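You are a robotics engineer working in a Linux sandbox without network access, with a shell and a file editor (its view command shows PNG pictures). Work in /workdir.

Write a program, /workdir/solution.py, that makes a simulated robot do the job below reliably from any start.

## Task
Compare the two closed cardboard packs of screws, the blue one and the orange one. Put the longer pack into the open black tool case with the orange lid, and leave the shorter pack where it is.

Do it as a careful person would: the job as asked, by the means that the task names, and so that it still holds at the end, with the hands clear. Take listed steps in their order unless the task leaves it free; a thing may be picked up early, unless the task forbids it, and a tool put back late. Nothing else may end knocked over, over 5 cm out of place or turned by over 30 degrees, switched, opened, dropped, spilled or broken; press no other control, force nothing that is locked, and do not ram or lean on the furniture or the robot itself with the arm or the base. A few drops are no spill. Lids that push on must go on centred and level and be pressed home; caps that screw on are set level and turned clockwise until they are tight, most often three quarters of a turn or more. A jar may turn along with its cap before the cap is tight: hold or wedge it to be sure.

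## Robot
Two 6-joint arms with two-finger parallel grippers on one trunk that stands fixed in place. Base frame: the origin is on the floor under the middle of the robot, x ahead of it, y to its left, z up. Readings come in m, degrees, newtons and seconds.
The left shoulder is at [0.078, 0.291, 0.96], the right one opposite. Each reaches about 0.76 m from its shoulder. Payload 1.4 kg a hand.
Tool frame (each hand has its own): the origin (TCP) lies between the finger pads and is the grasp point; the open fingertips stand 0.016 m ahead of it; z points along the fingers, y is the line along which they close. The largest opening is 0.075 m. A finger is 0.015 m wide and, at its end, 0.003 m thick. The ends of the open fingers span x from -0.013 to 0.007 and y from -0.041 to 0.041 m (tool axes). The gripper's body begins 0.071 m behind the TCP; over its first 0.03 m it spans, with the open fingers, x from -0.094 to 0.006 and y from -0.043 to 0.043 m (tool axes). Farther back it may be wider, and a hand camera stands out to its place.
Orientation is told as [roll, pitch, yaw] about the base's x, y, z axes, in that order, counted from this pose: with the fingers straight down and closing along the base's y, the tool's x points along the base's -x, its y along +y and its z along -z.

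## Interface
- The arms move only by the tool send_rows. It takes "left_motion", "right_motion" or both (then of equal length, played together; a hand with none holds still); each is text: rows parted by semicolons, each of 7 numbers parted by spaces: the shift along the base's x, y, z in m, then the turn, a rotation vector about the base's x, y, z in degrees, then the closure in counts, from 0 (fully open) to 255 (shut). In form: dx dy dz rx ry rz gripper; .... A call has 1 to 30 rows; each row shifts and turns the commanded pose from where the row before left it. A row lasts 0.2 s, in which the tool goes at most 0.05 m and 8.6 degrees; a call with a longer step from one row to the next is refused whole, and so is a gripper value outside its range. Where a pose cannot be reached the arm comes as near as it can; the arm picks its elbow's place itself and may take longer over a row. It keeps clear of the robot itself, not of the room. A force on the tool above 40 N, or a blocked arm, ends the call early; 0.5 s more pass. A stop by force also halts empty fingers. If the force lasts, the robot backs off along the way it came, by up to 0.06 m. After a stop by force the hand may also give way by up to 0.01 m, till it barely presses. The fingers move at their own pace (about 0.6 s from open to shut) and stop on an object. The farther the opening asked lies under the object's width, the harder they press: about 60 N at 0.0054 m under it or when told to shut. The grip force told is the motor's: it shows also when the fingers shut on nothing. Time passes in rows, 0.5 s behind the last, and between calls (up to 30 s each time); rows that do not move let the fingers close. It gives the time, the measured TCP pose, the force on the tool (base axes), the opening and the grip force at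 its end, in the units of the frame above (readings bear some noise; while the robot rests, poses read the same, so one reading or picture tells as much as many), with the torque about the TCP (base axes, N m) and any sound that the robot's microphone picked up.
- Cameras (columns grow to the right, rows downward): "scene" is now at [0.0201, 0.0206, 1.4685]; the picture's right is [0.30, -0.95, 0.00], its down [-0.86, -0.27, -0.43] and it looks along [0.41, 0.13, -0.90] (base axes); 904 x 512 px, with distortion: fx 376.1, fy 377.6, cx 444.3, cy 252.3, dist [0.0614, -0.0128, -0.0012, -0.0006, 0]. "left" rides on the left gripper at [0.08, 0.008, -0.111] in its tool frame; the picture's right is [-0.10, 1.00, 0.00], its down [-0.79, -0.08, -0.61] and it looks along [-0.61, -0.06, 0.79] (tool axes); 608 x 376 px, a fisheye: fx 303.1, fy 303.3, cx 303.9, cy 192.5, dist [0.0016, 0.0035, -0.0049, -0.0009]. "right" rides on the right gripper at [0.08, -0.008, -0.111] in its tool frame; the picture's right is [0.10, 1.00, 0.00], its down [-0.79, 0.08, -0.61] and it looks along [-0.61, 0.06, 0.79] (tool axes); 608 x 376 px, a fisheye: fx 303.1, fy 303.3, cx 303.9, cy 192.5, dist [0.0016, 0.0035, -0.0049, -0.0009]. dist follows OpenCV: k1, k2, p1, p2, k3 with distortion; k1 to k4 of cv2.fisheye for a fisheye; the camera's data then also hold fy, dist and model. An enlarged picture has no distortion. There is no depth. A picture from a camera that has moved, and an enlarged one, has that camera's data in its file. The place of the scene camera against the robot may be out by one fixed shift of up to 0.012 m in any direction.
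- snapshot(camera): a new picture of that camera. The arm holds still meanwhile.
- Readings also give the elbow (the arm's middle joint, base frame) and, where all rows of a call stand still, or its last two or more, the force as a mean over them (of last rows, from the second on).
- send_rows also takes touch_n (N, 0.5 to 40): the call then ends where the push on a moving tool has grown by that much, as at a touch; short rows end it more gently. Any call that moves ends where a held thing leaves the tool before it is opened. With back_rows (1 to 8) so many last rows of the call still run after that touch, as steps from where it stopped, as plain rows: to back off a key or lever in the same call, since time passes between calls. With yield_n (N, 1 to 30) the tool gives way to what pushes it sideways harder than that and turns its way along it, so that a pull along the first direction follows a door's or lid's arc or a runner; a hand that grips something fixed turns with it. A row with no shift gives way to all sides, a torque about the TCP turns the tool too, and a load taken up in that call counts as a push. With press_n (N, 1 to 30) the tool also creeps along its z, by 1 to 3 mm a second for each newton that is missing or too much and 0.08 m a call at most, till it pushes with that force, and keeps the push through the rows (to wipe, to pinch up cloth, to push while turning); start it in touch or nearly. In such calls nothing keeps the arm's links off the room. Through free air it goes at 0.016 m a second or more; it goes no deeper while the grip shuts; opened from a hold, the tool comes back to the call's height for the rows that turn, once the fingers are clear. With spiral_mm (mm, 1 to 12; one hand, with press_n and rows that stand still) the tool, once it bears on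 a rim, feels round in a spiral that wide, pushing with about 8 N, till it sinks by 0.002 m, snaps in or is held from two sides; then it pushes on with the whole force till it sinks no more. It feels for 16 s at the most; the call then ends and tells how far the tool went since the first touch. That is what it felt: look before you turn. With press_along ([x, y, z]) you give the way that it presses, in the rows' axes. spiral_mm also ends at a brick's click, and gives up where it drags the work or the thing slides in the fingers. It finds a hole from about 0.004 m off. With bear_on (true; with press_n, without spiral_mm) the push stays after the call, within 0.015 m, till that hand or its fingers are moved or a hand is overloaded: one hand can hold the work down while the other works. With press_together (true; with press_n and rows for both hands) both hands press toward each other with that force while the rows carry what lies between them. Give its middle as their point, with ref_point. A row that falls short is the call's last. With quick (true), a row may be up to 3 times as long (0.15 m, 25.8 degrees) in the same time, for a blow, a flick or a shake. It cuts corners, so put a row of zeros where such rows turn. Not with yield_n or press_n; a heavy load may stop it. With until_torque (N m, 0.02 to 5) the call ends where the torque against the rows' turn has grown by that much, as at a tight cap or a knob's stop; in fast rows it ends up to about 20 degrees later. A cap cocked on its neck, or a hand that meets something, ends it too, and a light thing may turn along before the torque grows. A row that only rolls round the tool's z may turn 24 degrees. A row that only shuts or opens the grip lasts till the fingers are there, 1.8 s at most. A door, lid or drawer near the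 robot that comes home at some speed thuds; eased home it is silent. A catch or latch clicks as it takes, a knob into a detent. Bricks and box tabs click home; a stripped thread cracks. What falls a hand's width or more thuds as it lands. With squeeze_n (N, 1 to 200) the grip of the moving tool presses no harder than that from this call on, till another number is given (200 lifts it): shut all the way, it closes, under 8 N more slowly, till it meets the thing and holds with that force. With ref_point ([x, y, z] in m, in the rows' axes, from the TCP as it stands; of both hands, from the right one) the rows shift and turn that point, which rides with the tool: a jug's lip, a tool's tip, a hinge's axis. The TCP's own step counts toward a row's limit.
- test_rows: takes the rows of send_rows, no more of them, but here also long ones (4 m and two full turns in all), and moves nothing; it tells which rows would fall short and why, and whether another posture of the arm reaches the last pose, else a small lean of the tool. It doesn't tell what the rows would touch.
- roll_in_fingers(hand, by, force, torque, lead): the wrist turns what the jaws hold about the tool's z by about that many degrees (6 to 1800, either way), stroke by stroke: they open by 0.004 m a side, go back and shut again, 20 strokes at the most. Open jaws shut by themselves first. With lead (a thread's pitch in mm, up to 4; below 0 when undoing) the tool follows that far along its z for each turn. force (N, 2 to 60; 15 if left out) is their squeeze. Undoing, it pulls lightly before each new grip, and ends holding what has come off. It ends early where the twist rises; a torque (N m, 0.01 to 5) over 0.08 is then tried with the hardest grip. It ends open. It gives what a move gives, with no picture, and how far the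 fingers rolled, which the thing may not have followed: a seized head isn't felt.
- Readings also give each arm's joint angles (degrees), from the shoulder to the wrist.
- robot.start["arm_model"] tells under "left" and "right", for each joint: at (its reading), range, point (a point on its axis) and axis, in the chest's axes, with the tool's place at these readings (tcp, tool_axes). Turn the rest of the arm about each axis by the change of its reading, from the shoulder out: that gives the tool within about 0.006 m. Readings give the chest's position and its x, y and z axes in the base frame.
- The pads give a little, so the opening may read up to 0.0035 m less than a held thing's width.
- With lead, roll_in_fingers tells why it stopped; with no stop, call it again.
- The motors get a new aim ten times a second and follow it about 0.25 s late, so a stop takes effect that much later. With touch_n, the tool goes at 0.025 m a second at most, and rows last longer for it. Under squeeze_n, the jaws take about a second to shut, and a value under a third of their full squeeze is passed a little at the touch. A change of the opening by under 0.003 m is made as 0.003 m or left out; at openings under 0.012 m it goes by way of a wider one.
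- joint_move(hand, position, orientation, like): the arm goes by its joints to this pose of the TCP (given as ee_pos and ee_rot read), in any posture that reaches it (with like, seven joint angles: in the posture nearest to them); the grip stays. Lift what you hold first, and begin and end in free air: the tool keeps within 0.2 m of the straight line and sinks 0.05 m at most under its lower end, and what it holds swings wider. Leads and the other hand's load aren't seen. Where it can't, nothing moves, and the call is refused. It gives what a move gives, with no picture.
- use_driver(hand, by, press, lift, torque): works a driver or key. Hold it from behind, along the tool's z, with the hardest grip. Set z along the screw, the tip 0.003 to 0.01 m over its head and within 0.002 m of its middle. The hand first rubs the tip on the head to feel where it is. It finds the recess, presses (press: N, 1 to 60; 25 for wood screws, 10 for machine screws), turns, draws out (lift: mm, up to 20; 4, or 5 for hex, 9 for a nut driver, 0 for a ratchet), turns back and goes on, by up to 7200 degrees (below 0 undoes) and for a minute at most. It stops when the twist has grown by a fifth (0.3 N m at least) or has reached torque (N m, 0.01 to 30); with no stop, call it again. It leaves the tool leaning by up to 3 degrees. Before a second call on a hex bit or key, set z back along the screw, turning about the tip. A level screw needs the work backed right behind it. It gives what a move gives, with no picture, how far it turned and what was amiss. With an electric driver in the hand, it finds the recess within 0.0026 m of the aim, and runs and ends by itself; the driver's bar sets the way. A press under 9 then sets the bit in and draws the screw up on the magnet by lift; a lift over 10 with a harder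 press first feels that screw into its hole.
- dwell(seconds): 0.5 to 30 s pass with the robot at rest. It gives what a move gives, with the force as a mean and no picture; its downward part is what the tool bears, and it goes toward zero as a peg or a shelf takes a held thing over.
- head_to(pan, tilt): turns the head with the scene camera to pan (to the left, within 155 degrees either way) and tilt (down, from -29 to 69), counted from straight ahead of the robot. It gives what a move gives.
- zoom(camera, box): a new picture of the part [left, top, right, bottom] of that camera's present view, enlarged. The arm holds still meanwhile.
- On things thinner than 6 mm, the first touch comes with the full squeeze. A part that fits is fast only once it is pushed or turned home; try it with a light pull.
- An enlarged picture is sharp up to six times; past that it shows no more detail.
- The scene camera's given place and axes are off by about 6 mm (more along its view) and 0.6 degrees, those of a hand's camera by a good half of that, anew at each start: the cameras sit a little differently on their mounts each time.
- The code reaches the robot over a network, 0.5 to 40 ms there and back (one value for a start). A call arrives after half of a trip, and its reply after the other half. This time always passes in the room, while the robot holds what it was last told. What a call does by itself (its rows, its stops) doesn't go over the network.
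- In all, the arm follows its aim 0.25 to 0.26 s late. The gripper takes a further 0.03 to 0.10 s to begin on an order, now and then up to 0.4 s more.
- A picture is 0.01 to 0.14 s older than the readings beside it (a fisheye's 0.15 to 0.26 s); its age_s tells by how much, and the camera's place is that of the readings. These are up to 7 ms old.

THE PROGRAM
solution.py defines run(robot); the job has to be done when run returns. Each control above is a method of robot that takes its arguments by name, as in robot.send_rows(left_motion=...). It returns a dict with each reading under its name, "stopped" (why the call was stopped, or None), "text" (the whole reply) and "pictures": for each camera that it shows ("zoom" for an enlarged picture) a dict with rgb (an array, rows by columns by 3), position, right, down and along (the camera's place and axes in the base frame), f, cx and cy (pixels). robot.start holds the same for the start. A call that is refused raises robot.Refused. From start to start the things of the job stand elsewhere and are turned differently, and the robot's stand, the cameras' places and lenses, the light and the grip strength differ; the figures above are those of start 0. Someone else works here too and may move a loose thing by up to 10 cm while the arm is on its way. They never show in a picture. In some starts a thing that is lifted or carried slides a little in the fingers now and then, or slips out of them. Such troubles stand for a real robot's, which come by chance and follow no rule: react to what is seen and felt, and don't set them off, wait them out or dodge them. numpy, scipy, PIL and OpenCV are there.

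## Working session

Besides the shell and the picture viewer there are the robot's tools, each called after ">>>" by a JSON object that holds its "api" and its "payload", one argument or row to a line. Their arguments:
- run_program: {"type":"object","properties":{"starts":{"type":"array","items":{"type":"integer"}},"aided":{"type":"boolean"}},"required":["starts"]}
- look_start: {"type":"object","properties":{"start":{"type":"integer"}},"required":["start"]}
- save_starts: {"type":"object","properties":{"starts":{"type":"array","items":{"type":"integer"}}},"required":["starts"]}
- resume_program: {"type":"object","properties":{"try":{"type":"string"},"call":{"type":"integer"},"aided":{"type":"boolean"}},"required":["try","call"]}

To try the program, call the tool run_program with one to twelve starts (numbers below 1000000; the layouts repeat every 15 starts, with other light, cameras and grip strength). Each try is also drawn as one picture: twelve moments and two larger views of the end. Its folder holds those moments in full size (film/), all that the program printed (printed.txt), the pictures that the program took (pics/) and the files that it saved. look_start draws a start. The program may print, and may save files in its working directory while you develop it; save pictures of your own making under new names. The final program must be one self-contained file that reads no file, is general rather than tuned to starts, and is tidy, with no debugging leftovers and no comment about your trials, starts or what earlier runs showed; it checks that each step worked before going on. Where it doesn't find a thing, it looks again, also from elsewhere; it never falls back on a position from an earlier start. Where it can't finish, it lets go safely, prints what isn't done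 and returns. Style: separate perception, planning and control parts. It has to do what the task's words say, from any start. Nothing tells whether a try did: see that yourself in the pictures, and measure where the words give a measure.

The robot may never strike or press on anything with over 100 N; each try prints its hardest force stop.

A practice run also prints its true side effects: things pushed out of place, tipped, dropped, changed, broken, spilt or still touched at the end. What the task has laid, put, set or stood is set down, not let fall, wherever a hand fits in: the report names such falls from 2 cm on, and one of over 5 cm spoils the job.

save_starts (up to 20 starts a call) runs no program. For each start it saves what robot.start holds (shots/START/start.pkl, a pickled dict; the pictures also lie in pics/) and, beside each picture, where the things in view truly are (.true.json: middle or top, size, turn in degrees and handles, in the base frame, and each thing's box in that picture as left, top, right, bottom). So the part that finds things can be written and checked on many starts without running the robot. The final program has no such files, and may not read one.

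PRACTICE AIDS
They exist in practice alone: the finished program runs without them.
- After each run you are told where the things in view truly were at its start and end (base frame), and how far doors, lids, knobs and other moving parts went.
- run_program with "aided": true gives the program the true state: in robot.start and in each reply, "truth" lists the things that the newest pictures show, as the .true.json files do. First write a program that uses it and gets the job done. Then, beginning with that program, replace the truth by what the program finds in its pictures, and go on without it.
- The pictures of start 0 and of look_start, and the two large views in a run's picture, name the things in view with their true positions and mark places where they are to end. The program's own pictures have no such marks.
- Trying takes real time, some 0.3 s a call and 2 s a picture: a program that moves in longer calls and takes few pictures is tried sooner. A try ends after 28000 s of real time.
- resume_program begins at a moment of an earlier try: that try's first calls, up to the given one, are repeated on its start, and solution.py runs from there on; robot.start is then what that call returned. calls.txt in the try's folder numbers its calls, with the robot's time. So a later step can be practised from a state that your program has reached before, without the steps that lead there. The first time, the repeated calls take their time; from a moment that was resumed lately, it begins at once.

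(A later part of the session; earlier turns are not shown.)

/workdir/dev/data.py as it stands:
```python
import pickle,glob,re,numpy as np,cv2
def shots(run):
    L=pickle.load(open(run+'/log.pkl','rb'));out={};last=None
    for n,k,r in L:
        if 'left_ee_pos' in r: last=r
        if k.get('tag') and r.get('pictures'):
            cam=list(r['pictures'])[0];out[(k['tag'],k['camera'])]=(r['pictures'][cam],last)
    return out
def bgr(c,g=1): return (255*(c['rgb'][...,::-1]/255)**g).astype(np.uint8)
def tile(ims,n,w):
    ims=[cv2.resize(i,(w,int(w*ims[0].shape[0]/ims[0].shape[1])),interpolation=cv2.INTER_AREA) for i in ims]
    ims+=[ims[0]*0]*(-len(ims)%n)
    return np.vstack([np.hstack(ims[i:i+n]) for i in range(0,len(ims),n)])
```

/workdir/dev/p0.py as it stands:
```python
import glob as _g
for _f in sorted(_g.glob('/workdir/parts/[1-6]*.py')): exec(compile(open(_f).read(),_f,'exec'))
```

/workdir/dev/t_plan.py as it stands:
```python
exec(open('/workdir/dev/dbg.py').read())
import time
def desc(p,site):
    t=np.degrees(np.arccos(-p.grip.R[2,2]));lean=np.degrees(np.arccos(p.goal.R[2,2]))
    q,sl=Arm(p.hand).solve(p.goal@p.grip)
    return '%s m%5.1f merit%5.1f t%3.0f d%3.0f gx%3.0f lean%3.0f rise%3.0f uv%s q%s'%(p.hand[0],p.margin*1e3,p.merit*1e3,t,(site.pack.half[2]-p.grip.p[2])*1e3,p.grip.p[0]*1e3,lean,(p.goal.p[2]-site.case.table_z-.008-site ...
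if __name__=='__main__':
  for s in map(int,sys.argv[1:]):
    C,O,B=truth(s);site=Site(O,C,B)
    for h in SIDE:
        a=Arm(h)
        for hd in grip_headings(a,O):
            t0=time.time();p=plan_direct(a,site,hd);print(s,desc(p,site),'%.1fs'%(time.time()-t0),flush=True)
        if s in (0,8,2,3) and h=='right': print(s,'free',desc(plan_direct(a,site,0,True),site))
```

```bash
cd /workdir && cat parts/40_planning.py
```

```text
# ======================================================================================
# Planning
# ======================================================================================

PARKED = np.array([-25.0, 15.0, 90.0, 70.0, 90.0, 0.0])
LOOKOUTS = np.array([[swing, 25.0, 95.0, 75.0, 90.0, 0.0] for swing in (0.0, 35.0)])
LOOK_BACK, NEAR_BACK = 0.13, 0.075   # how far before the grasp the hand stops to look
LIFT = 0.05
OVER_RIM = 0.025
ROOMY = 0.014                       # more room than this is hardly worth anything
TOO_TIGHT = -0.006                  # with less room than this, a plan is not tried
DETOUR = 0.006                      # how much more room a relay to the other hand has to win


def link_balls(hand):
    """Balls (x, y, z, radius) that cover upper arm, forearm, wrist and open hand, each in its link's frame."""
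    upper = [(0, 0, z, 0.05) for z in (0.1, 0.16, 0.21)]
    fore = [(-0.06, 0, z, 0.036) for z in np.linspace(0.06, 0.21, 6)] + [(0, 0, 0, 0.055)]
    wrist = [(0, -0.012, 0, 0.033), (0, 0.012, 0, 0.033), (-0.025, 0, 0.04, 0.034),
             (-0.055, 0, 0.074, 0.034), (-0.08, 0, 0.074, 0.034)]
    across = (-0.005, -0.031, -0.057, -0.083)
    finger = [(-0.001, 0.0385, 0.01, 0.007), (-0.008, 0.0405, -0.008, 0.012), (-0.006, 0.0445, -0.03, 0.013),
              (-0.035, 0.0445, -0.028, 0.012)] + [(x, 0.0535, -0.054, 0.014) for x in across]
    tool = [(x, side * y, z, r) for x, y, z, r in finger for side in (-1, 1)]
    tool += [(x, y, -0.073, 0.014) for x in across for y in (-0.031, 0, 0.031)]
    tool += [(-0.044, 0, z, 0.031) for z in (-0.105, -0.135, -0.165)] + [(-0.083, 0, -0.095, 0.017)]
    tool += [(x, 0.005 * SIDE[hand], -0.12, 0.011) for x in (0.0, 0.02, 0.04, 0.06)]
    tool += [(0.086, 0.009 * SIDE[hand], -0.119, 0.017)]
    return [np.array(balls, float) for balls in (upper, fore, wrist, tool)]


LINK_BALLS = {hand: link_balls(hand) for hand in SIDE}


def room(centres, radii, obstacles):
    """The least gap between sets of balls and the obstacles."""
    points = np.ascontiguousarray(centres.reshape(-1, 3).T, np.float32)
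    least = np.full(points.shape[1], np.inf, np.float32)
    for box in obstacles:
        axes, centre, half = (np.float32(a) for a in (box.pose.R.T, box.centre[:, None], box.half[:, None]))
        out = np.abs(axes @ (points - centre)) - half
        gap = np.sqrt((np.maximum(out, 0) ** 2).sum(0)) + np.minimum(out.max(0), 0)
        least = np.minimum(least, gap)
    return (least.reshape(centres.shape[:-1]) - radii).min(-1).astype(float)


def pack_room(pose, half, obstacles):
    """The least gap between a pack at these poses and the obstacles."""
    lattice = np.array(list(itertools.product(np.linspace(-1, 1, 5), (-1, 0, 1), (-1, 1))))
    return room(pose.apply(lattice * half), 0.0, obstacles)


def joint_room(joints):
    """How many degrees the joints are from their limits and the upper arm from the trunk's plate."""
    plate = np.interp(joints[..., 0], [45, 58, 70, 90], [118, 103, 100, 98]) - joints[..., 1]
    return np.minimum(np.minimum(joints - JOINT_LOW, JOINT_HIGH - joints).min(-1), plate)


@dataclass(frozen=True)
class Arm:
    """What is known of an arm. The bias leads from the tool as it is read to the tool as it truly stands."""
    hand: str
    bias: Pose = offset(0, 0, 0)

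    def tool(self, joints):
        return tool_pose(self.hand, joints) @ self.bias

    def solve(self, tool):
        return solve_joints(self.hand, tool @ self.bias.inverse())

    def balls(self, joints):
        upper, fore, wrist, tool = links(self.hand, joints)
        frames = upper, fore, tool @ self.bias @ tool.inverse() @ wrist, tool @ self.bias
        balls = LINK_BALLS[self.hand]
        return (np.concatenate([frame.apply(b[:, :3]) for frame, b in zip(frames, balls)], -2),
                np.concatenate([b[:, 3] for b in balls]))

    def margin(self, tool, obstacles):
        """The room that tool poses leave to the obstacles and, in like measure, to the arm's limits."""
        joints, slack = self.solve(tool)
        reach = np.interp(slack, [-1.0, 0.0015, 0.004, 0.014], [-1.0, 0.0, ROOMY, 0.03])
        return np.minimum.reduce([room(*self.balls(joints), obstacles), reach, 0.005 * joint_room(joints)])

    def bearing(self, point):
        away = point - arm_base(self.hand)
        return np.arctan2(away[1], away[0])

    def leaning(self, tool, angles):
        """The pose, turned about its TCP so that the fingers point farther outward by each of these angles."""
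        return tool.nudged(np.zeros((len(angles), 3)), np.outer(-angles, turn(2, self.bearing(tool.p))[:, 1]))

    def within_reach(self, tool):
        """The pose, leaning outward by as little as keeps the elbow bent."""
        poses = self.leaning(tool, np.linspace(0.0, 0.15, 60))
        return poses[np.argmax(np.minimum(self.solve(poses)[1], 0.003))]


@dataclass(frozen=True)
class Site:
    """The pack that is to be moved, and what stands round it."""
    pack: Box
    case: Case
    other: Box

    def standing(self):
        return self.case.solids() + [self.other]

    def obstacles(self):
        return self.standing() + [self.case.table()]

    def hover(self, goal):
        """The pack's poses straight over these ones, clear of the case's rim if they are in it."""
        inside = self.case.body().distance(goal.p) < 0
        over_rim = self.case.table_z + Case.HEIGHT + OVER_RIM - lowest(goal, self.pack.half)
        return goal.shifted(np.where(inside, np.maximum(over_rim, LIFT), LIFT)[..., None] * UP)


@dataclass(frozen=True)
class Plan:
    """One carry: which hand, its pose in the pack's frame, and the pack's pose where it is let go."""
    hand: str
    grip: Pose
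    goal: Pose
    into_case: bool
    margin: float
    merit: float


def worth(margin):
    return np.interp(margin, [-1.0, ROOMY, 0.03], [-1.0, ROOMY, 0.019])


GRIP_BOUNDS = [(-0.35, 1.0), (-0.012, 0.012), (0.015, 0.023)]


def grip_headings(arm, pack):
    """The ways round in which the fingers fit over the pack and the wrist can turn to it."""
    yaw = heading_of(pack.pose) - arm.bearing(pack.centre)
    return [k * np.pi / 2 for k in range(4)
            if 2 * pack.half[1 - k % 2] < FULL_OPENING - 0.008 and np.cos(yaw + k * np.pi / 2) > -0.35]


def make_grip(half, heading, tilt, along, depth):
    """A grip from above, leaning about the line of the pads, and what speaks against it."""
    place = np.stack([along, 0 * along, half[2] - depth], -1)
    grip = level_pose(np.zeros(3), heading) @ Pose(place, turn(1, -tilt) @ FINGERS_DOWN)
    return grip, 0.15 * np.abs(along) + 0.2 * (GRIP_BOUNDS[2][1] - depth) + 0.002 * np.abs(tilt - 0.2)


def pick_margin(arm, site, grasp):
    stops = [grasp, grasp @ offset(0, 0, -0.03), grasp @ offset(0, 0, -NEAR_BACK), grasp.shifted(LIFT * UP)]
    return arm.margin(stacked(stops), site.obstacles()).min(0)


def put_margin(arm, site, grip, goal):
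    rise = site.hover(goal).p - goal.p
    stops = stacked([goal.shifted(share * rise) for share in (0, 0.2, 0.4, 0.7, 1)])
    return np.minimum(arm.margin(stops @ grip, site.obstacles()).min(0),
                      pack_room(stops[::4], site.pack.half, site.standing()).min(0))


def spot_bounds(arm, site, rest=None):
    x, y = (Case.HALF_X - 0.04, Case.HALF_Y - 0.04) if rest is None else (0.005, 0.005)
    bearing = arm.bearing(site.case.pose.p if rest is None else rest)
    return [(-x, x), (-y, y), (bearing - 1.9, bearing + 1.9), (-0.1, 0.1), (-0.36, 0.36)]


def make_spot(site, heading, x, y, yaw, roll, pitch, rest=None):
    """A pose in which the pack touches the case's floor or a resting place, and what speaks against it:
    it has to tip down if it leans."""
    ground = site.case.pose.p + Case.WALL * UP if rest is None else rest
    axes = turn(2, yaw) @ turn(1, pitch) @ turn(0, roll) @ turn(2, -heading)
    height = np.abs(axes[..., 2, :]) @ site.pack.half
    place = ground + np.stack([x, y, height], -1) @ site.case.pose.R.T
    return Pose(place, axes), 0.22 * (height - site.pack.half[2]) + 0.005 * np.abs(roll)


def poised(grip, half):
    """How far before a grip the fingertips are still clear of the pack's top."""
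    return (half[2] - grip.p[2] + 0.017) / -grip.R[2, 2] + 0.008


def direct(arm, site, heading, x):
    """The carry into the case that the values of grip and spot describe."""
    grip, awkward = make_grip(site.pack.half, heading, *x[:3])
    goal, leaning = make_spot(site, heading, *x[3:])
    margin = np.minimum(pick_margin(arm, site, site.pack.pose @ grip), put_margin(arm, site, grip, goal))
    return Plan(arm.hand, grip, goal, True, margin, worth(margin) - awkward - leaning)


def plan_direct(arm, site, heading):
    """The best grip, and spot in the case, for one hand."""
    bounds = GRIP_BOUNDS + spot_bounds(arm, site)
    return direct(arm, site, heading, best_of(lambda *x: direct(arm, site, heading, x).merit, bounds))


def plan_relay(giver, taker, site, heading, rest):
    """The giver sets the pack down over a resting place, turned so that the taker can put it into the case."""
    def plan(yaw, *x):
        place = rest + site.pack.half[2] * UP + np.zeros(np.shape(yaw) + (3,))
        goal = Pose(place, turn(2, yaw - heading))
        grip, awkward = make_grip(site.pack.half, heading, *x[:3])
        margin = np.minimum(pick_margin(giver, site, site.pack.pose @ grip), put_margin(giver, site, grip, goal))
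        then = direct(taker, replace(site, pack=Box(goal, site.pack.half)), heading, x[3:])
        merit = then.merit + 0.5 * (worth(margin) - worth(1.0) - awkward) - 0.001 * np.abs(yaw - bearing)
        return Plan(giver.hand, grip, goal, False, np.minimum(margin, then.margin), merit - DETOUR)

    bearing = taker.bearing(rest)
    bounds = [(bearing - 1.2, bearing + 1.2)] + 2 * GRIP_BOUNDS + spot_bounds(taker, site)
    return plan(*best_of(lambda *x: plan(*x).merit, bounds, rounds=160))


def choose_plan(arms, pickers, site, rests, enough):
    """The next carry: straight into the case if a hand has enough room for that, else maybe a turn for the other."""
    ways = [(arms[hand], heading) for hand in pickers for heading in grip_headings(arms[hand], site.pack)
            if can_pick(arms[hand], site, heading)]
    plans = [plan_direct(arm, site, heading) for arm, heading in ways]
    if not any(plan.margin > enough for plan in plans):
        plans += [plan_relay(arm, arms[OTHER[arm.hand]], site, heading, rest) for arm, heading in ways for rest in rests]
    return max(plans, key=lambda plan: plan.merit, default=None)


def can_pick(arm, site, heading):
    tilts = np.linspace(*GRIP_BOUNDS[0], 30)
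    grips, _ = make_grip(site.pack.half, heading, tilts, 0 * tilts, 0 * tilts + GRIP_BOUNDS[2][0])
    return pick_margin(arm, site, site.pack.pose @ grips).max() > 0


def plan_spot(arm, site, grip, rest=None):
    """The best spot in the case, or at a resting place, for a pack that is already held."""
    ahead = np.cross(grip.R[:, 1], UP)
    heading = np.round(np.arctan2(ahead[1], ahead[0]) / (np.pi / 2)) * np.pi / 2

    def plan(*x):
        goal, leaning = make_spot(site, heading, *x, rest)
        margin = put_margin(arm, site, grip, goal)
        return Plan(arm.hand, grip, goal, rest is None, margin, worth(margin) - leaning)

    return plan(*best_of(lambda *x: plan(*x).merit, spot_bounds(arm, site, rest), crowd=160))


def plan_look(arm, site, grasp):
    """A tool pose before the grasp from which the hand's camera shows the pack and its surroundings."""
    too_flat = max(np.arccos(-grasp.R[2, 2]) - 0.45, 0.0)
    looks = stacked([steeper @ offset(0, 0, -back) for back in np.linspace(LOOK_BACK, NEAR_BACK, 7)
                     for steeper in arm.leaning(grasp, np.linspace(-too_flat, 0.0, 4))])
    return looks[np.argmax(np.minimum(arm.margin(looks, site.obstacles()), 0.028))]


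def plan_view(arm, mount, obstacles, points):
    """A tool pose from which the hand's camera shows these points above its fingers; or None."""
    middle = points.mean(0)
    sight = mount.R @ turn(0, 0.25) @ UP

    def poses(heading, tilt, sideways, distance):
        axes = turn(2, heading) @ turn(1, -tilt) @ turn(0, sideways) @ FINGERS_DOWN
        return Pose(middle + 0 * axes[..., 0], axes) @ Pose(-mount.p - np.multiply.outer(distance, sight), np.eye(3))

    def merit(*x):
        tools = poses(*x)
        eyes = (tools @ mount).p[..., None, :]
        hidden = np.any([box.grown(0.01).hides(eyes, points) for box in obstacles], axis=0).mean(-1)
        return 5 * arm.margin(tools, obstacles) - 0.1 * hidden - 0.1 * np.abs(x[3] - 0.3) - 0.01 * np.abs(x[1:3]).sum(0)

    bearing = arm.bearing(middle)
    tool = poses(*best_of(merit, [(bearing - 1.2, bearing + 1.2), (-0.6, 0.8), (-0.5, 0.5), (0.22, 0.55)], 40, 100))
    return tool if arm.margin(tool, obstacles) > 0.02 else None


def plan_route(arm, obstacles, start, end, load=None):
    """A smooth path of joint angles that keeps the arm and its load (a box in the tool's frame) clear; or None."""
    share = np.linspace(0, 1, 31)[:, None]

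    def gaps(path):
        gap = room(*arm.balls(path), obstacles)
        if load is not None:
            gap = np.minimum(gap, pack_room(arm.tool(path) @ load.pose, load.half, obstacles))
        return gap

    def path_of(*x):
        bends = np.zeros(np.shape(x[0]) + (2, 1, 6))
        bends[..., 0, :4] = np.stack(x, -1).reshape(np.shape(x[0]) + (2, 4))
        return (start + share * (end - start)
                + 3 * share * (1 - share) * ((1 - share) * bends[..., 0, :, :] + share * bends[..., 1, :, :]))

    def shortfall(path):
        tcp = arm.tool(path).p
        from_ends = np.linalg.norm(tcp[..., None, :] - arm.tool(ends).p, axis=-1)
        wanted = np.minimum((end_gaps - 0.002 + 0.25 * from_ends).min(-1), 0.035)
        beyond = np.maximum(min(joint_room(ends).min(), 1.0) - joint_room(path), 0.0)
        return (np.maximum(wanted - gaps(path), 0.0) + 0.005 * beyond).max(-1)

    def merit(*x):
        path = path_of(*x)
        length = np.linalg.norm(np.diff(arm.tool(path).p, axis=-2), axis=-1).sum(-1)
        return -length - 0.002 * np.abs(np.diff(path, axis=-2)).sum((-1, -2)) - 30 * shortfall(path)

    ends = np.array([start, end])
    end_gaps = gaps(ends)
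    path = path_of(*np.zeros(8))
    if shortfall(path) > 0:
        path = path_of(*best_of(merit, [(-60, 60)] * 8, rounds=45, crowd=96))
    return path if gaps(path).min() > min(end_gaps.min() - 0.006, 0.005) else None
```

```bash
cd /workdir && cat parts/50_control.py parts/60_job.py
```

```text
# ======================================================================================
# Control
# ======================================================================================

SQUEEZE = 50.0
OPEN, SHUT = 0, 255
ROW_SHIFT, ROW_TURN, MOST_ROWS = 0.04, np.radians(7.5), 30


class Setback(Exception):
    """A step did not work, and things have to be looked at afresh."""


def read_pose(reply, hand):
    axes = Rotation.from_euler("xyz", reply[hand + "_ee_rot"], degrees=True).as_matrix()
    return Pose(np.array(reply[hand + "_ee_pos"], float), axes @ FINGERS_DOWN)


class Head:
    """The scene camera. Its pictures are shifted so that they agree with those of the hand that looked last."""

    def __init__(self, robot):
        self.robot, self.view, self.shift = robot, None, np.zeros(3)

    def placed(self, picture):
        view = View(picture)
        view.camera = view.camera.shifted(self.shift)
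        return view

    def look(self, pan, tilt):
        self.robot.head_to(pan=pan, tilt=tilt)
        self.view = self.placed(self.robot.snapshot(camera="scene")["pictures"]["scene"])
        return self.view

    def zoom(self, point, radius):
        """An enlarged picture of what lies round a point."""
        size = np.array([self.view.width, self.view.height])
        half = size * min(radius / self.view.pixel_size(point) / size[1], 0.49)
        middle = np.clip(self.view.project(point), half, size - half)
        box = [int(value) for value in np.concatenate([middle - half, middle + half])]
        return self.placed(self.robot.zoom(camera="scene", box=box)["pictures"]["zoom"])


class Hand:
    """An arm with its gripper and camera.

    The joints are soft and have friction, so the command is led ahead of the joints that are aimed at.
    """

    def __init__(self, robot, name):
        self.robot, self.name, self.arm = robot, name, Arm(name)
        self.reply, self.closure = robot.start, OPEN
        self.weight = 0.0           # what the hand is thought to bear
        self.lose_track()
        view, tool = View(robot.start["pictures"][name]), read_pose(robot.start, name)
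        self.mount = tool.inverse() @ view.camera
        self.camera_shifts = [camera_offset(view, tool)]

    def lose_track(self):
        """At the start and after a stop, the robot's command lies only about where the arm stands."""
        self.command = self.aim = self.joints
        self.anchored = False
        self.drag = np.zeros(6)     # the lead that overcomes friction
        self.borne = 0.0            # the weight that the command allows for
        self.trim = np.zeros(3)     # what the readings have shown to be missing beyond both

    def anchor(self):
        """Makes sure of the robot's command by giving it as a whole pose. Only for free air."""
        if self.anchored:
            return
        self.command = unlocked(self.command)
        tool = tool_pose(self.name, self.command)
        angles = Rotation.from_matrix(tool.R @ FINGERS_DOWN).as_euler("xyz", degrees=True)
        with suppress(self.robot.Refused):
            self.reply = self.robot.joint_move(hand=self.name, position=tool.p.tolist(), orientation=angles.tolist(),
                                               like=np.insert(self.command, 2, 0.0).tolist())
            self.anchored = not self.reply["stopped"]

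    @property
    def joints(self):
        return np.delete(np.array(self.reply[self.name + "_joint angles"], float), 2)

    @property
    def tool(self):
        return read_pose(self.reply, self.name) @ self.arm.bias

    @property
    def opening(self):
        return self.reply[self.name + "_opening"]

    def send(self, commands, **options):
        """Leads the command through these joint angles, a row each, and lets the arm come to rest."""
        commands = np.vstack([self.command, *commands, commands[-1], commands[-1]])
        for first in range(0, len(commands) - 1, MOST_ROWS):
            part = commands[first:first + MOST_ROWS + 1]
            tools = tool_pose(self.name, part)
            turns = Rotation.from_matrix(tools.R[1:] @ transposed(tools.R[:-1])).as_rotvec(degrees=True)
            rows = [" ".join(f"{value:.6f}" for value in row) + f" {self.closure}"
                    for row in np.hstack([np.diff(tools.p, axis=0), turns])]
            try:
                self.reply = self.robot.send_rows(**{self.name + "_motion": ";".join(rows)}, **options)
            except self.robot.Refused as refusal:
                self.aim = self.joints
                raise Setback(f"a move of the {self.name} arm was refused: {refusal}") from None
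            self.command = part[-1]
            if self.reply["stopped"]:
                self.lose_track()
                raise Setback(f"the {self.name} arm {self.reply['stopped']}")

    def paced(self, path, pace):
        """Rows along a path of joint angles that ease in and out; pace 1 is about the fastest that rows allow."""
        tools = tool_pose(self.name, path)
        steps = np.maximum.reduce([np.linalg.norm(np.diff(tools.p, axis=0), axis=1) / ROW_SHIFT,
                                   angle_between(tools.R[1:], tools.R[:-1]) / ROW_TURN,
                                   np.radians(np.abs(np.diff(path, axis=0)).max(1)) / (1.5 * ROW_TURN)])
        gone = np.concatenate([[0.0], np.cumsum(steps + 1e-9)])
        count = int(gone[-1] / pace) + 3
        speeds = np.minimum(np.minimum(np.arange(1, count + 1), np.arange(count, 0, -1)), 3.0)
        marks = np.cumsum(speeds) / speeds.sum() * gone[-1]
        return np.column_stack([np.interp(marks, gone, joint) for joint in path.T])

    def follow(self, path, pace=1.0):
        """Moves the joints along a path that begins at their present aim."""
        aims = self.paced(path, pace)
        weights = np.linspace(self.borne, self.weight, len(aims) + 1)[1:, None]
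        commands = aims + weights * give(self.name, aims)
        for aim, command in zip(aims, commands):
            self.drag = np.clip(self.drag + 8.0 * (aim - self.aim), -FRICTION, FRICTION)
            self.aim = aim
            command += self.drag
        self.borne = self.weight
        self.send(np.clip(unlocked(commands), JOINT_LOW + 1.0, JOINT_HIGH - 1.0))

    def glide(self, tool, pace=0.4):
        """A straight move. Gives what is left between the tool and that pose."""
        start, end = self.arm.tool(self.aim), self.arm.within_reach(tool.shifted(self.trim))
        share = np.linspace(0, 1, 12)[:, None]
        twist = Rotation.from_matrix(end.R @ start.R.T).as_rotvec()
        self.follow(self.arm.solve(start.nudged(share * (end.p - start.p), share * twist))[0], pace)
        return tool.p - self.tool.p

    def creep(self, tool, way, step, slack):
        """Comes to a pose in steps along a direction, and keeps to that line by the readings.

        Tells whether it got there: it stops where something holds the tool back by more than slack.
        """
        self.trim = self.arm.tool(self.aim).p - self.tool.p
        distance = max((tool.p - self.tool.p) @ way, 1e-6)
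        for left in np.linspace(distance, 0.0, int(distance / step) + 2)[1:]:
            miss = self.glide(tool.shifted(-left * way), 0.2)
            if miss @ way > slack:
                return False
            self.trim = self.trim + 0.6 * (miss - (miss @ way) * way)
        return True

    def bear(self, weight):
        """Takes up this weight, or hands it over, without moving from where the arm stands."""
        self.weight, self.aim, self.drag, self.trim = weight, self.joints, np.zeros(6), np.zeros(3)
        self.send(np.linspace(self.command, unlocked(self.aim + weight * give(self.name, self.aim)), 6)[1:])
        self.borne = weight

    def weigh(self):
        """Corrects the weight by how far the tool hangs below its aim. Only for free air."""
        aimed = self.arm.tool(self.aim).p[2]
        each_newton = self.arm.tool(self.aim + give(self.name, self.aim)).p[2] - aimed
        self.weight = float(np.clip(self.borne + (aimed - self.tool.p[2]) / each_newton, 0.0, 14.0))

    def ease_off(self):
        """Hands the weight over to what lies below, so that the hand stays where it is when it lets go."""
        for _ in range(3):
            height = self.tool.p[2]
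            self.bear(0.0)
            if self.tool.p[2] > height - 0.004:
                return

    def shut(self):
        self.closure = SHUT
        self.send([self.command] * 5, squeeze_n=SQUEEZE)

    def open(self):
        self.closure, self.weight = OPEN, 0.0
        self.send([self.command] * 2)

    def wait(self):
        self.reply = self.robot.dwell(seconds=1.0)

    def look(self):
        """A picture from the hand's camera and the tool's pose, both placed by all that is known of the hand."""
        view = View(self.robot.snapshot(camera=self.name)["pictures"][self.name])
        tool = view.camera @ self.mount.inverse() @ self.arm.bias
        view.camera = tool @ self.mount
        if self.opening > FULL_OPENING - 0.001 and len(self.camera_shifts) < 3:
            self.camera_shifts.append(camera_offset(view, tool))
        view.camera = view.camera.shifted(tool.R @ np.median(self.camera_shifts, axis=0))
        view.ignore_hand(tool, self.opening)
        return view, tool


# ======================================================================================
# The job
# ======================================================================================

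HEAD_AIMS = ((10, 58), (35, 66), (-20, 55), (10, 42))
COARSE, FINE = (0.012, 0.05), (0.004, 0.015)    # how far things and hand may be from where they are thought to be
PACK_DENSITY = 1500.0                           # a first guess; the arm weighs the pack once it has lifted it
MOST_TRIES = 12


class Job:
    """Works through the steps, and checks each."""

    def __init__(self, robot):
        self.head, self.scene = Head(robot), Scene()
        self.hands = {name: Hand(robot, name) for name in SIDE}
        self.hand = None            # the hand that is out of its parking place
        self.load = None            # the held pack, in that hand's tool frame
        self.aligned = None         # the hand whose readings the things' places agree with
        self.relayed = False

    @property
    def site(self):
        return Site(self.scene.pack, self.scene.case, self.scene.other)

    @property
    def carrying(self):
        return self.load is not None

    def held(self, tool):
        return Box(tool @ self.load.pose, self.load.half)

    # ---- moving about

    def clear_the_view(self):
        for hand in self.hands.values():
            with suppress(Setback):
                hand.glide(hand.tool.shifted(0.09 * UP), 0.8)
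                hand.follow(np.linspace(hand.aim, PARKED, 12))

    def travel(self, hand, joints):
        if self.hand not in (None, hand):
            self.park()
        hand.anchor()
        path = plan_route(hand.arm, self.scene.obstacles(self.carrying), hand.aim, joints, self.load)
        if path is None:
            raise Setback(f"the {hand.name} arm has no clear way")
        self.hand, hand.trim = hand, np.zeros(3)
        hand.follow(path, 0.6 if self.carrying else 1.0)

    def travel_to(self, hand, tool):
        self.travel(hand, hand.arm.solve(hand.arm.within_reach(tool))[0])

    def rise(self):
        """Takes the hand straight up till it, and what it holds, is clear of its surroundings."""
        case, tool = self.scene.case, self.hand.tool
        if case is None:
            return
        bottom = foot(self.held(tool))[2] if self.carrying else tool.p[2] - 0.02
        clear = Case.HEIGHT + OVER_RIM if case.body().distance(tool.p) < 0.03 else 0.1
        if bottom < case.table_z + clear - 0.008:
            self.hand.glide(tool.shifted((case.table_z + clear - bottom) * UP), 0.3)

    def park(self):
        if self.hand is not None:
            self.rise()
            self.travel(self.hand, PARKED)
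            self.hand = None

    # ---- looking

    def align(self, view, tool):
        """Corrects the things' places, the hand's bias and the picture's camera by that picture."""
        hand = self.hand
        fit = self.scene.align(view, tool, FINE if self.aligned is hand else COARSE, self.carrying)
        if fit is None:
            return
        shift, twist = fit
        true_tool = tool.nudged(np.zeros(3), twist)
        hand.arm = replace(hand.arm, bias=hand.arm.bias @ tool.inverse() @ true_tool)
        view.camera = true_tool @ tool.inverse() @ view.camera
        self.aligned, self.head.shift = hand, self.head.shift + shift

    def hand_view(self):
        view, tool = self.hand.look()
        self.scene.case = self.scene.case or find_case(view)
        if self.scene.case is not None:
            self.align(view, tool)
        return view

    def hand_views(self, near=None):
        """Pictures from the hands' cameras: of a box from near by, and then of the table from above."""
        hands = list(self.hands.values())
        if near is not None:
            hands.sort(key=lambda hand: np.linalg.norm(arm_base(hand.name) - near.centre))
            for hand in hands:
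                tool = plan_view(hand.arm, hand.mount, self.scene.obstacles(False), near.corners()[1::2])
                if tool is not None:
                    self.travel_to(hand, tool)
                    yield self.hand_view()
        for hand, joints in itertools.product(hands, LOOKOUTS):
            self.travel(hand, joints)
            yield self.hand_view()

    def watch_case(self, aim=HEAD_AIMS[0]):
        """Looks for the case with the head. Tells whether it stands elsewhere than was known."""
        def past_the_arm(view):
            if self.hand is not None:
                view.ignore_balls(*self.hand.arm.balls(self.hand.joints))
            if self.carrying:
                view.ignore_box(self.held(self.hand.tool))
            return view

        known = self.scene.case
        case = find_case(past_the_arm(self.head.look(*aim)), known)
        if case is None:
            return False
        case, _ = refit_case(past_the_arm(self.head.zoom(case.pose.p + 0.15 * UP, 0.36)), case, 0.01, 0.02)
        if known is not None and np.abs(case.body().corners() - known.body().corners())[:, :2].max() < 0.025:
            return False
        self.scene.case, self.aligned = case, None
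        return True

    def survey(self):
        """Finds the case, measures both packs and chooses the longer one."""
        scene = self.scene
        for aim in HEAD_AIMS:
            self.watch_case(aim)
            for colour in COLOURS if scene.case is not None else ():
                for top, *_ in painted_tops(self.head.view, colour, scene.case):
                    if colour not in scene.packs:
                        scene.measure(self.head.zoom(top, 0.12), colour)
            if len(scene.packs) == 2:
                break
        else:
            for view in self.hand_views():
                for colour in COLOURS if scene.case is not None else ():
                    scene.measure(view, colour)
                if len(scene.packs) == 2:
                    break
            else:
                raise Setback("the case and both packs were not all found")
        print("Lengths:", ", ".join(f"{colour} {2000 * scene.packs[colour].half[0]:.0f} mm" for colour in COLOURS))
        scene.compare()

    def review(self):
        """Finds the case and the packs again: with the head, or else with a hand."""
        self.aligned = None
        self.watch_case()
        for radius in (0.2, 0.4):
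            if self.scene.relocate(self.head.zoom(self.scene.pack.centre, radius + 0.02), radius):
                return
        if not any(self.scene.relocate(view, 0.5) for view in self.hand_views(self.scene.pack)):
            raise Setback("the pack is nowhere to be seen")

    def watch_pack(self):
        """Looks at the resting pack with the hand. Gives how far its corners are from where they were expected."""
        view = self.hand_view()
        expected = self.scene.pack
        if not self.scene.relocate(view, MOST_MOVED):
            raise Setback("the pack is not where it was")
        return np.abs(expected.distance(self.scene.pack.corners())).max()

    def watch_load(self):
        """Looks at how the pack lies in the fingers and, past it, at the other things."""
        view, tool = self.hand.look()
        pack = upright(held_pack(view, self.scene.colour, tool, self.held(tool)) or self.held(tool))
        self.scene.packs[self.scene.colour] = pack
        self.load = Box(tool.inverse() @ pack.pose, pack.half)
        view.ignore_box(pack)
        self.align(view, tool)

    # ---- picking

    def choose(self, pickers):
        here, home = foot(self.scene.pack), self.scene.home
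        rests = [here] if np.linalg.norm((here - home)[:2]) < 0.02 else [home, here]
        arms = {name: hand.arm for name, hand in self.hands.items()}
        plan = choose_plan(arms, pickers, self.site, rests, 0.0 if self.relayed else ROOMY / 2)
        if plan is None:
            raise Setback("no hand can take the pack where it lies")
        return plan

    def approach(self):
        """Brings the better placed hand before the pack, and plans anew by what it sees."""
        plan = self.choose(SIDE)
        for may_swap in (True, False):
            hand = self.hands[plan.hand]
            self.travel_to(hand, plan_look(hand.arm, self.site, self.scene.pack.pose @ plan.grip))
            self.watch_pack()
            plan = self.choose(SIDE if may_swap else [hand.name])
            if plan.hand == hand.name:
                break
        if plan.margin < TOO_TIGHT:
            raise Setback("neither arm has the room to bring the pack into the case")
        return plan

    def grasp(self, grip):
        """Brings the fingers round the pack, looking twice on the way, and shuts them."""
        hand, scene = self.hand, self.scene
        clear = poised(grip, scene.pack.half)
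        self.travel_to(hand, scene.pack.pose @ grip @ offset(0, 0, -clear - 0.02))
        for back in (clear, 0.0):
            if self.watch_pack() > 0.012:
                raise Setback("the pack has moved")
            tool = scene.pack.pose @ grip @ offset(0, 0, -back)
            if not hand.creep(tool, tool.R[:, 2], 0.009, 0.009):
                raise Setback(f"the {hand.name} hand met something on its way to the pack")
        self.load = Box(hand.tool.inverse() @ scene.pack.pose, scene.pack.half)
        hand.shut()
        self.expect_held()

    def lift(self):
        self.hand.bear(9.81 * PACK_DENSITY * np.prod(2 * self.load.half))
        self.hand.glide(self.hand.tool.shifted(LIFT * UP), 0.25)
        self.expect_held()
        self.hand.weigh()
        self.watch_load()

    def is_held(self):
        return self.hand.opening > 2 * self.load.half.min() - 0.012

    def expect_held(self):
        if not self.is_held():
            raise Setback("the pack is not in the fingers")

    # ---- placing

    def hover_over(self, goal):
        hand, tool = self.hand, self.site.hover(goal) @ self.load.pose.inverse()
        if np.linalg.norm(tool.p - hand.tool.p) > 0.015 or angle_between(tool.R, hand.tool.R) > 0.1:
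            self.travel_to(hand, tool)
            hand.weigh()
        hand.glide(tool, 0.3)
        self.expect_held()

    def set_down(self, goal, highest=0.022):
        """Lowers the pack from over the goal till it is borne and lets go, unless that is too high above the goal."""
        hand, tool = self.hand, goal @ self.load.pose.inverse()
        if hand.creep(tool.shifted(0.016 * UP), -UP, 0.025, 0.014):
            hand.creep(tool.shifted(-0.025 * UP), -UP, 0.005, 0.007)
        self.expect_held()
        if hand.tool.p[2] > tool.p[2] + highest:
            return False
        hand.ease_off()
        pack, self.load = self.held(hand.tool), None
        self.scene.note_release(pack, foot(pack)[2])
        hand.open()
        return True

    def hover_over_case(self):
        plan = plan_spot(self.hand.arm, self.site, self.load.pose.inverse())
        if plan.margin < TOO_TIGHT:
            raise Setback("the pack does not fit into the case as it is held")
        self.hover_over(plan.goal)
        return plan.goal

    def put_into_case(self):
        self.watch_case()
        for _ in range(3):
            self.hover_over_case()
            if not self.watch_case():
                self.watch_load()
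                if self.set_down(self.hover_over_case()):
                    return
                self.rise()
        raise Setback("the way into the case is not clear")

    def put_at_rest(self, goal, highest=0.022):
        self.hover_over(goal)
        self.watch_load()
        self.hover_over(goal)
        if not self.set_down(goal, highest):
            raise Setback("the resting place is not clear")

    # ---- the whole

    def carry(self):
        """Takes the pack into the case, or to where the other hand can take it, and looks at how it lies."""
        plan = self.approach()
        self.grasp(plan.grip)
        self.lift()
        if plan.into_case:
            self.put_into_case()
        else:
            self.put_at_rest(plan.goal)
            self.relayed = True
        self.rise()
        self.scene.relocate(self.hand_view(), 0.06)

    def withdraw(self, highest=0.022):
        """Parks the working hand. A pack that it still holds goes back to where it first lay."""
        if self.carrying:
            self.hand.wait()
            if self.is_held():
                self.rise()
                plan = plan_spot(self.hand.arm, self.site, self.load.pose.inverse(), self.scene.home)
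                self.put_at_rest(plan.goal, highest)
            else:
                self.scene.note_release(self.held(self.hand.tool), self.scene.case.table_z)
                self.load = None
        if self.hand is not None and self.hand.closure != OPEN:
            self.hand.open()
        self.park()

    def work(self):
        """Tells whether the longer pack ended in the case."""
        self.clear_the_view()
        for _ in range(MOST_TRIES):
            try:
                self.withdraw()
                if self.scene.colour is None:
                    self.survey()
                elif not self.scene.fresh:
                    self.review()
                if self.scene.in_case():
                    self.park()
                    return True
                self.carry()
            except Setback as setback:
                print("Setback:", setback)
                self.scene.fresh = False
        with suppress(Setback):
            self.withdraw(highest=np.inf)
        return False


def run(robot):
    job = Job(robot)
    if job.work():
        print(f"Done: the {job.scene.colour} pack is the longer one and lies in the case.")
    else:
        print("Not done: the longer pack was not seen to lie in the case.")
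```

```bash
cd /workdir && cat dev/rec.py dev/t_plan2.py dev/dbg.py; ls runs | tail -20
```

```text
import pickle, time, traceback, builtins, functools
SEEN={};LOG=[];NOTES=[];DBG=open('debug.txt','w')
class Rec:
    def __init__(s,robot): s.r=robot;s.start=robot.start;s.Refused=robot.Refused;s.n=0
    def __getattr__(s,n):
        def f(**k):
            r=getattr(s.r,n)(**k);s.n+=1
            LOG.append((n,k,r))
            for t in (r.get('truth') or []):
                if 'size' in t:
                    key=(t['name'],tuple(t['size'])[0] if t['name']!='screw box' else max(t['size']));c=np.array(t['centre'])
                    if key not in SEEN or np.linalg.norm(SEEN[key]-c)>0.002: SEEN[key]=c;note('      TRUTH',key,c*1e3,t['yaw'],t.get('tilt'))
            return r
        return f
def note(*a): builtins.print('[%d]'%len(LOG),*a,file=DBG,flush=True)
def print(*a): builtins.print('[%d]'%len(LOG),*[str(x)[:110] for x in a]);note('PRINT',*a)
np.set_printoptions(precision=1,suppress=True,linewidth=200)
_send=Hand.send
def send(self,commands,**k):
    q0=self.joints;c0=self.command
    try: _send(self,commands,**k)
    finally:
        f=np.array(self.reply[self.name+'_wrist_force'])
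        NOTES.append(('send',len(LOG),self.name,c0,np.array(commands[-1]),q0,self.joints,f,self.reply['stopped'],self.closure))
        note('   send',self.name[0],len(commands),'lag',self.aim-self.joints,'q%.0f,%.0f'%tuple(self.joints[1:3]),'tcp',self.tool.p*1e3,'miss',(self.arm.tool(self.aim).p-self.trim-self.tool.p)*1e3,'W%.1f'%self.borne,'Fz %.0f'%f[2],'op %.1f %.0fN'%(self.opening*1e3,self.reply[self.name+'_grasp_force']),self.reply['stopped'] or '',[l for l in self.reply['text'].split('\n') if 'sound' in l or 'heard' in l] or '')
Hand.send=send
def edge_support(view, parts, occluders=()):
    """How many of the parts' edge marks are in view, and the share of them that the picture bears out."""
    hits = []
    for box, feature in parts:
        others = [b.grown(-0.002) for b, _ in parts if b is not box] + list(occluders)
        places, found, normal, strength = match_edges(view, box, feature, others, 4.0)
        miss = ((view.project(box.pose.apply(places * box.half)) - found) * normal).sum(1)
        hits.extend((strength > 0.05) & (np.abs(miss) < 2.5))
    return len(hits), float(np.mean(hits)) if hits else 0.0


def _yaw(P): return (np.degrees(np.arctan2(P.R[1,0],P.R[0,0]))+180)%360-180
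def _box(b): return 'None' if b is None else '%s yaw %.1f lean %.1f size %s'%(b.centre*1e3,_yaw(b.pose),np.degrees(np.arccos(np.clip(b.pose.R[2,2],-1,1))),b.half*2e3)
def _plan(p): return 'None' if p is None else '%s case=%s margin %.1f grip %s tilt %.0f goal %s yaw %.0f lean %.0f'%(p.hand,p.into_case,p.margin*1e3,p.grip.p*1e3,np.degrees(np.arccos(-p.grip.R[2,2])),p.goal.p*1e3,_yaw(p.goal),np.degrees(np.arccos(p.goal.R[2,2])))
def _wrap(name,show):
    f=globals().get(name)
    if f is None: return
    def g(*a,**k):
        t=time.process_time();r=f(*a,**k);note(name,'%.1fs'%(time.process_time()-t),show(r,a));NOTES.append((name,len(LOG),keep(r),keep([x for x in a if not isinstance(x,View)]),[keep(x.camera) for x in a if isinstance(x,View)]));return r
    globals()[name]=g
def keep(x):
    if isinstance(x,Pose): return ('Pose',x.p,x.R)
    if isinstance(x,Box): return ('Box',keep(x.pose),x.half)
    if isinstance(x,Sighting): return keep(x.pack)
    if isinstance(x,Case): return ('Case',keep(x.pose))
    if isinstance(x,dict): return {k:keep(v) for k,v in x.items()}
    if isinstance(x,(list,tuple)): return [keep(v) for v in x]
    return x if isinstance(x,(str,float,int,np.ndarray,type(None))) else None
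def _reg(r,a):
    if r is None: return 'None'
    v,tool=a[0],a[1];seen=tool@tool.nudged(np.zeros(3),r[1]).inverse()
    sup=[edge_support(v,case_parts(Case(seen@r[2].pose)),r[2].fittings())]+[edge_support(v,[(Box(seen@p.pose,p.half),None)]) for c,p in sorted(r[3].items())]
    return 'shift %s twist %s case %s %.1f support %s'%(r[0]*1e3,np.degrees(r[1]),r[2].pose.p*1e3,_yaw(r[2].pose),['%d %.2f'%s for s in sup])
def _held(r,a):
    if r is None: return 'None'
    t=a[2];g0=a[3].pose.inverse()@t;g1=r.pose.inverse()@t
    return 'grip %s -> %s turned %.1f'%(g0.p*1e3,g1.p*1e3,np.degrees(angle_between(g0.R,g1.R)))
_wrap('register',_reg);_wrap('held_pack',_held)
_wrap('locate_pack',lambda r,a:a[1]+(' None' if r is None else ' %s moved %s sup %.2f sh %.2f'%(_box(r.pack).split(' size')[0],(r.pack.centre-a[2].centre)*1e3,r.support,r.share)));_wrap('measure_pack',lambda r,a:a[1]+' '+_box(r))
_wrap('choose_plan',lambda r,a:_plan(r));_wrap('plan_spot',lambda r,a:_plan(r));_wrap('plan_route',lambda r,a:'None' if r is None else 'ok')
_wrap('plan_view',lambda r,a:'None' if r is None else r.p*1e3)
_wrap('find_case',lambda r,a:'None' if r is None else '%s %.1f'%(r.pose.p*1e3,_yaw(r.pose)))
_wrap('refit_case',lambda r,a:'%s %.1f sup %.2f'%(r[0].pose.p*1e3,_yaw(r[0].pose),r[1]))
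_run=run
def run(robot):
    rec=Rec(robot)
    try: _run(rec)
    except Exception: traceback.print_exc()
    finally: pickle.dump((robot.start,LOG,NOTES),open('log.pkl','wb'));DBG.close()
exec(open('/workdir/dev/t_plan.py').read().split("if __name__")[0])
for s in map(int,sys.argv[1:]):
    C,O,B=truth(s);site=Site(O,C,B);arms={h:Arm(h) for h in SIDE}
    t0=time.time();p=choose_plan(arms,SIDE,site,[O.centre-O.half[2]*UP],0.007);print(s,'direct' if p.into_case else 'RELAY ',desc(p,site),'%.1fs'%(time.time()-t0),flush=True)
import sys;sys.path.insert(0,'/workdir/dev')
exec(open('/workdir/dev/p0.py').read())
from data import *
from truth import layout
np.set_printoptions(precision=3,suppress=True,linewidth=170)
def mkview(c,last,cam):
    v=View(c)
    if cam=='scene': return v
    v.tool=Pose(np.array(last[cam+'_ee_pos']),Rotation.from_euler('xyz',last[cam+'_ee_rot'],degrees=True).as_matrix()@FINGERS_DOWN)
    v.camera=v.camera.shifted(v.tool.R@camera_offset(v,v.tool));v.ignore_hand(v.tool,last[cam+'_opening'])
    return v
def yawof(P,per=360): return (np.degrees(np.arctan2(P.R[1,0],P.R[0,0]))+per/2)%per-per/2
def canvas(v,g=0.7):
    im=(255*(v.rgb[...,::-1]/255)**g).astype(np.uint8).copy()
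    cs,_=cv2.findContours(v.usable,cv2.RETR_LIST,cv2.CHAIN_APPROX_NONE);cv2.drawContours(im,cs,-1,(255,0,255),1);return im
def draw(im,v,b,col):
    V=b.corners();e=b.local(v.eye)
    for i in range(8):
        for k,bit in enumerate((4,2,1)):
            if not i&bit and any(SIGNS[i,j]*e[j]>b.half[j] for j in range(3) if j!=k):
                cv2.polylines(im,[np.round(np.clip(v.project(np.linspace(V[i],V[i|bit],12)),-3e3,3e3)*16).astype(np.int32)],False,col,1,cv2.LINE_AA,4)
def truth(s):
    l=layout(s)
    return Case(level_pose(l['case'],l['yaw'])),Box(level_pose(l['orange'],-np.pi/4),np.array([.0505,.03,.029])),Box(level_pose(l['blue'],-np.pi/4),np.array([.0425,.03,.025]))
def run_of(s): return glob.glob('/workdir/runs/00[78]_start%d'%s)[0]
import pickle
def load(run): return pickle.load(open(glob.glob('/workdir/runs/'+run)[0]+'/log.pkl','rb'))
def pic(L,n): return list(L[n-1][2]['pictures'].values())[0]
def last_reading(L,n):
    return [r for _,_,r in L[:n] if 'left_ee_pos' in r][-1]
012_start1
013_start4
014_start0
014_start4
014_start8
015_start8
016_start8
017_start8
018_start8
019_start8
020_start8
021_start8
022_start4
023_start4
024_start8
025_start4
026_start4
027_start4
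028_start4
029_start4
```

```bash
cd /workdir && cp -r parts /tmp/parts_v2 && cat dev/t_plan.py | head -30 && cat dev/p0.py && OMP_NUM_THREADS=1 python dev/t_plan2.py 0 1 2 3 4 5 6 7 8 9 10 11 12 13 14
```

```text
exec(open('/workdir/dev/dbg.py').read())
import time
def desc(p,site):
    t=np.degrees(np.arccos(-p.grip.R[2,2]));lean=np.degrees(np.arccos(p.goal.R[2,2]))
    q,sl=Arm(p.hand).solve(p.goal@p.grip)
    return '%s m%5.1f merit%5.1f t%3.0f d%3.0f gx%3.0f lean%3.0f rise%3.0f uv%s q%s'%(p.hand[0],p.margin*1e3,p.merit*1e3,t,(site.pack.half[2]-p.grip.p[2])*1e3,p.grip.p[0]*1e3,lean,(p.goal.p[2]-site.case.table_z-.008-site.pack.half[2])*1e3,site.case.body().local(p.goal.p)[:2],q.round(0))
if __name__=='__main__':
  for s in map(int,sys.argv[1:]):
    C,O,B=truth(s);site=Site(O,C,B)
    for h in SIDE:
        a=Arm(h)
        for hd in grip_headings(a,O):
            t0=time.time();p=plan_direct(a,site,hd);print(s,desc(p,site),'%.1fs'%(time.time()-t0),flush=True)
        if s in (0,8,2,3) and h=='right': print(s,'free',desc(plan_direct(a,site,0,True),site))
import glob as _g
for _f in sorted(_g.glob('/workdir/parts/[1-6]*.py')): exec(compile(open(_f).read(),_f,'exec'))
0 RELAY  l m 14.0 merit -1.0 t 12 d 23 gx -0 lean  0 rise 10 uv[ 0.36  -0.139] q[ 20.  89.  74.  13. 101.  69.] 8.8s
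1 direct l m 15.3 merit 11.6 t 11 d 15 gx  0 lean  7 rise  4 uv[0.125 0.018] q[ 29. 107.  29.  26.  89.  -2.] 1.4s
2 direct l m 12.9 merit  7.6 t 23 d 15 gx -5 lean  9 rise  7 uv[-0.127 -0.015] q[ 24. 109.  28.  13.  84. -22.] 2.1s
3 direct l m 11.2 merit  4.7 t 22 d 15 gx  0 lean 21 rise 16 uv[-0.118 -0.019] q[ 22. 111.  27.   3.  72. -28.] 2.1s
4 direct l m 14.1 merit  8.4 t 16 d 15 gx -0 lean 19 rise 14 uv[-0.123 -0.018] q[  6. 108.  28.  15.  70. -39.] 1.6s
5 direct l m 14.1 merit  9.0 t 13 d 15 gx  0 lean 19 rise 13 uv[-0.123 -0.022] q[ 14. 108.  28.  14.  74. -26.] 1.7s
6 direct l m 14.0 merit 10.3 t 18 d 15 gx -5 lean  6 rise  4 uv[-0.126 -0.022] q[ 19. 108.  28.  22.  80. -24.] 2.0s
7 direct l m 30.0 merit 17.7 t 21 d 20 gx  0 lean  2 rise -0 uv[ 0.013 -0.002] q[ 19.  99.  51.  12.  76. -35.] 1.1s
8 RELAY  l m 14.0 merit  0.1 t 52 d 23 gx  0 lean  0 rise 10 uv[-0.018  0.262] q[ 41.  98.  65. -13. 135.  51.] 7.3s
9 direct l m 30.0 merit 17.3 t 51 d 23 gx  0 lean  1 rise -1 uv[-0.014  0.008] q[ 19. 111.  41. -22. 109.  15.] 1.3s
10 direct l m 30.0 merit 17.6 t 26 d 23 gx  0 lean  5 rise  2 uv[-0.009 -0.004] q[ 23. 105.  41.   4.  85.  -8.] 1.3s
11 direct l m 16.5 merit 13.1 t 10 d 15 gx  0 lean  0 rise -2 uv[-0.127 -0.018] q[ 20. 107.  31.  33.  87. -19.] 1.5s
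12 direct l m 30.0 merit 17.5 t 35 d 22 gx -0 lean  3 rise  0 uv[ 0.002 -0.001] q[ 15. 103.  48.  -4.  72. -26.] 1.1s
13 direct l m 14.0 merit  9.9 t 17 d 15 gx -0 lean 11 rise  8 uv[0.125 0.021] q[ 17. 108.  28.  19.  78. -27.] 1.9s
14 direct l m 30.0 merit 17.5 t 29 d 23 gx -0 lean  4 rise  2 uv[ 0.009 -0.003] q[ 19. 104.  44.   2.  75. -24.] 1.0s
```

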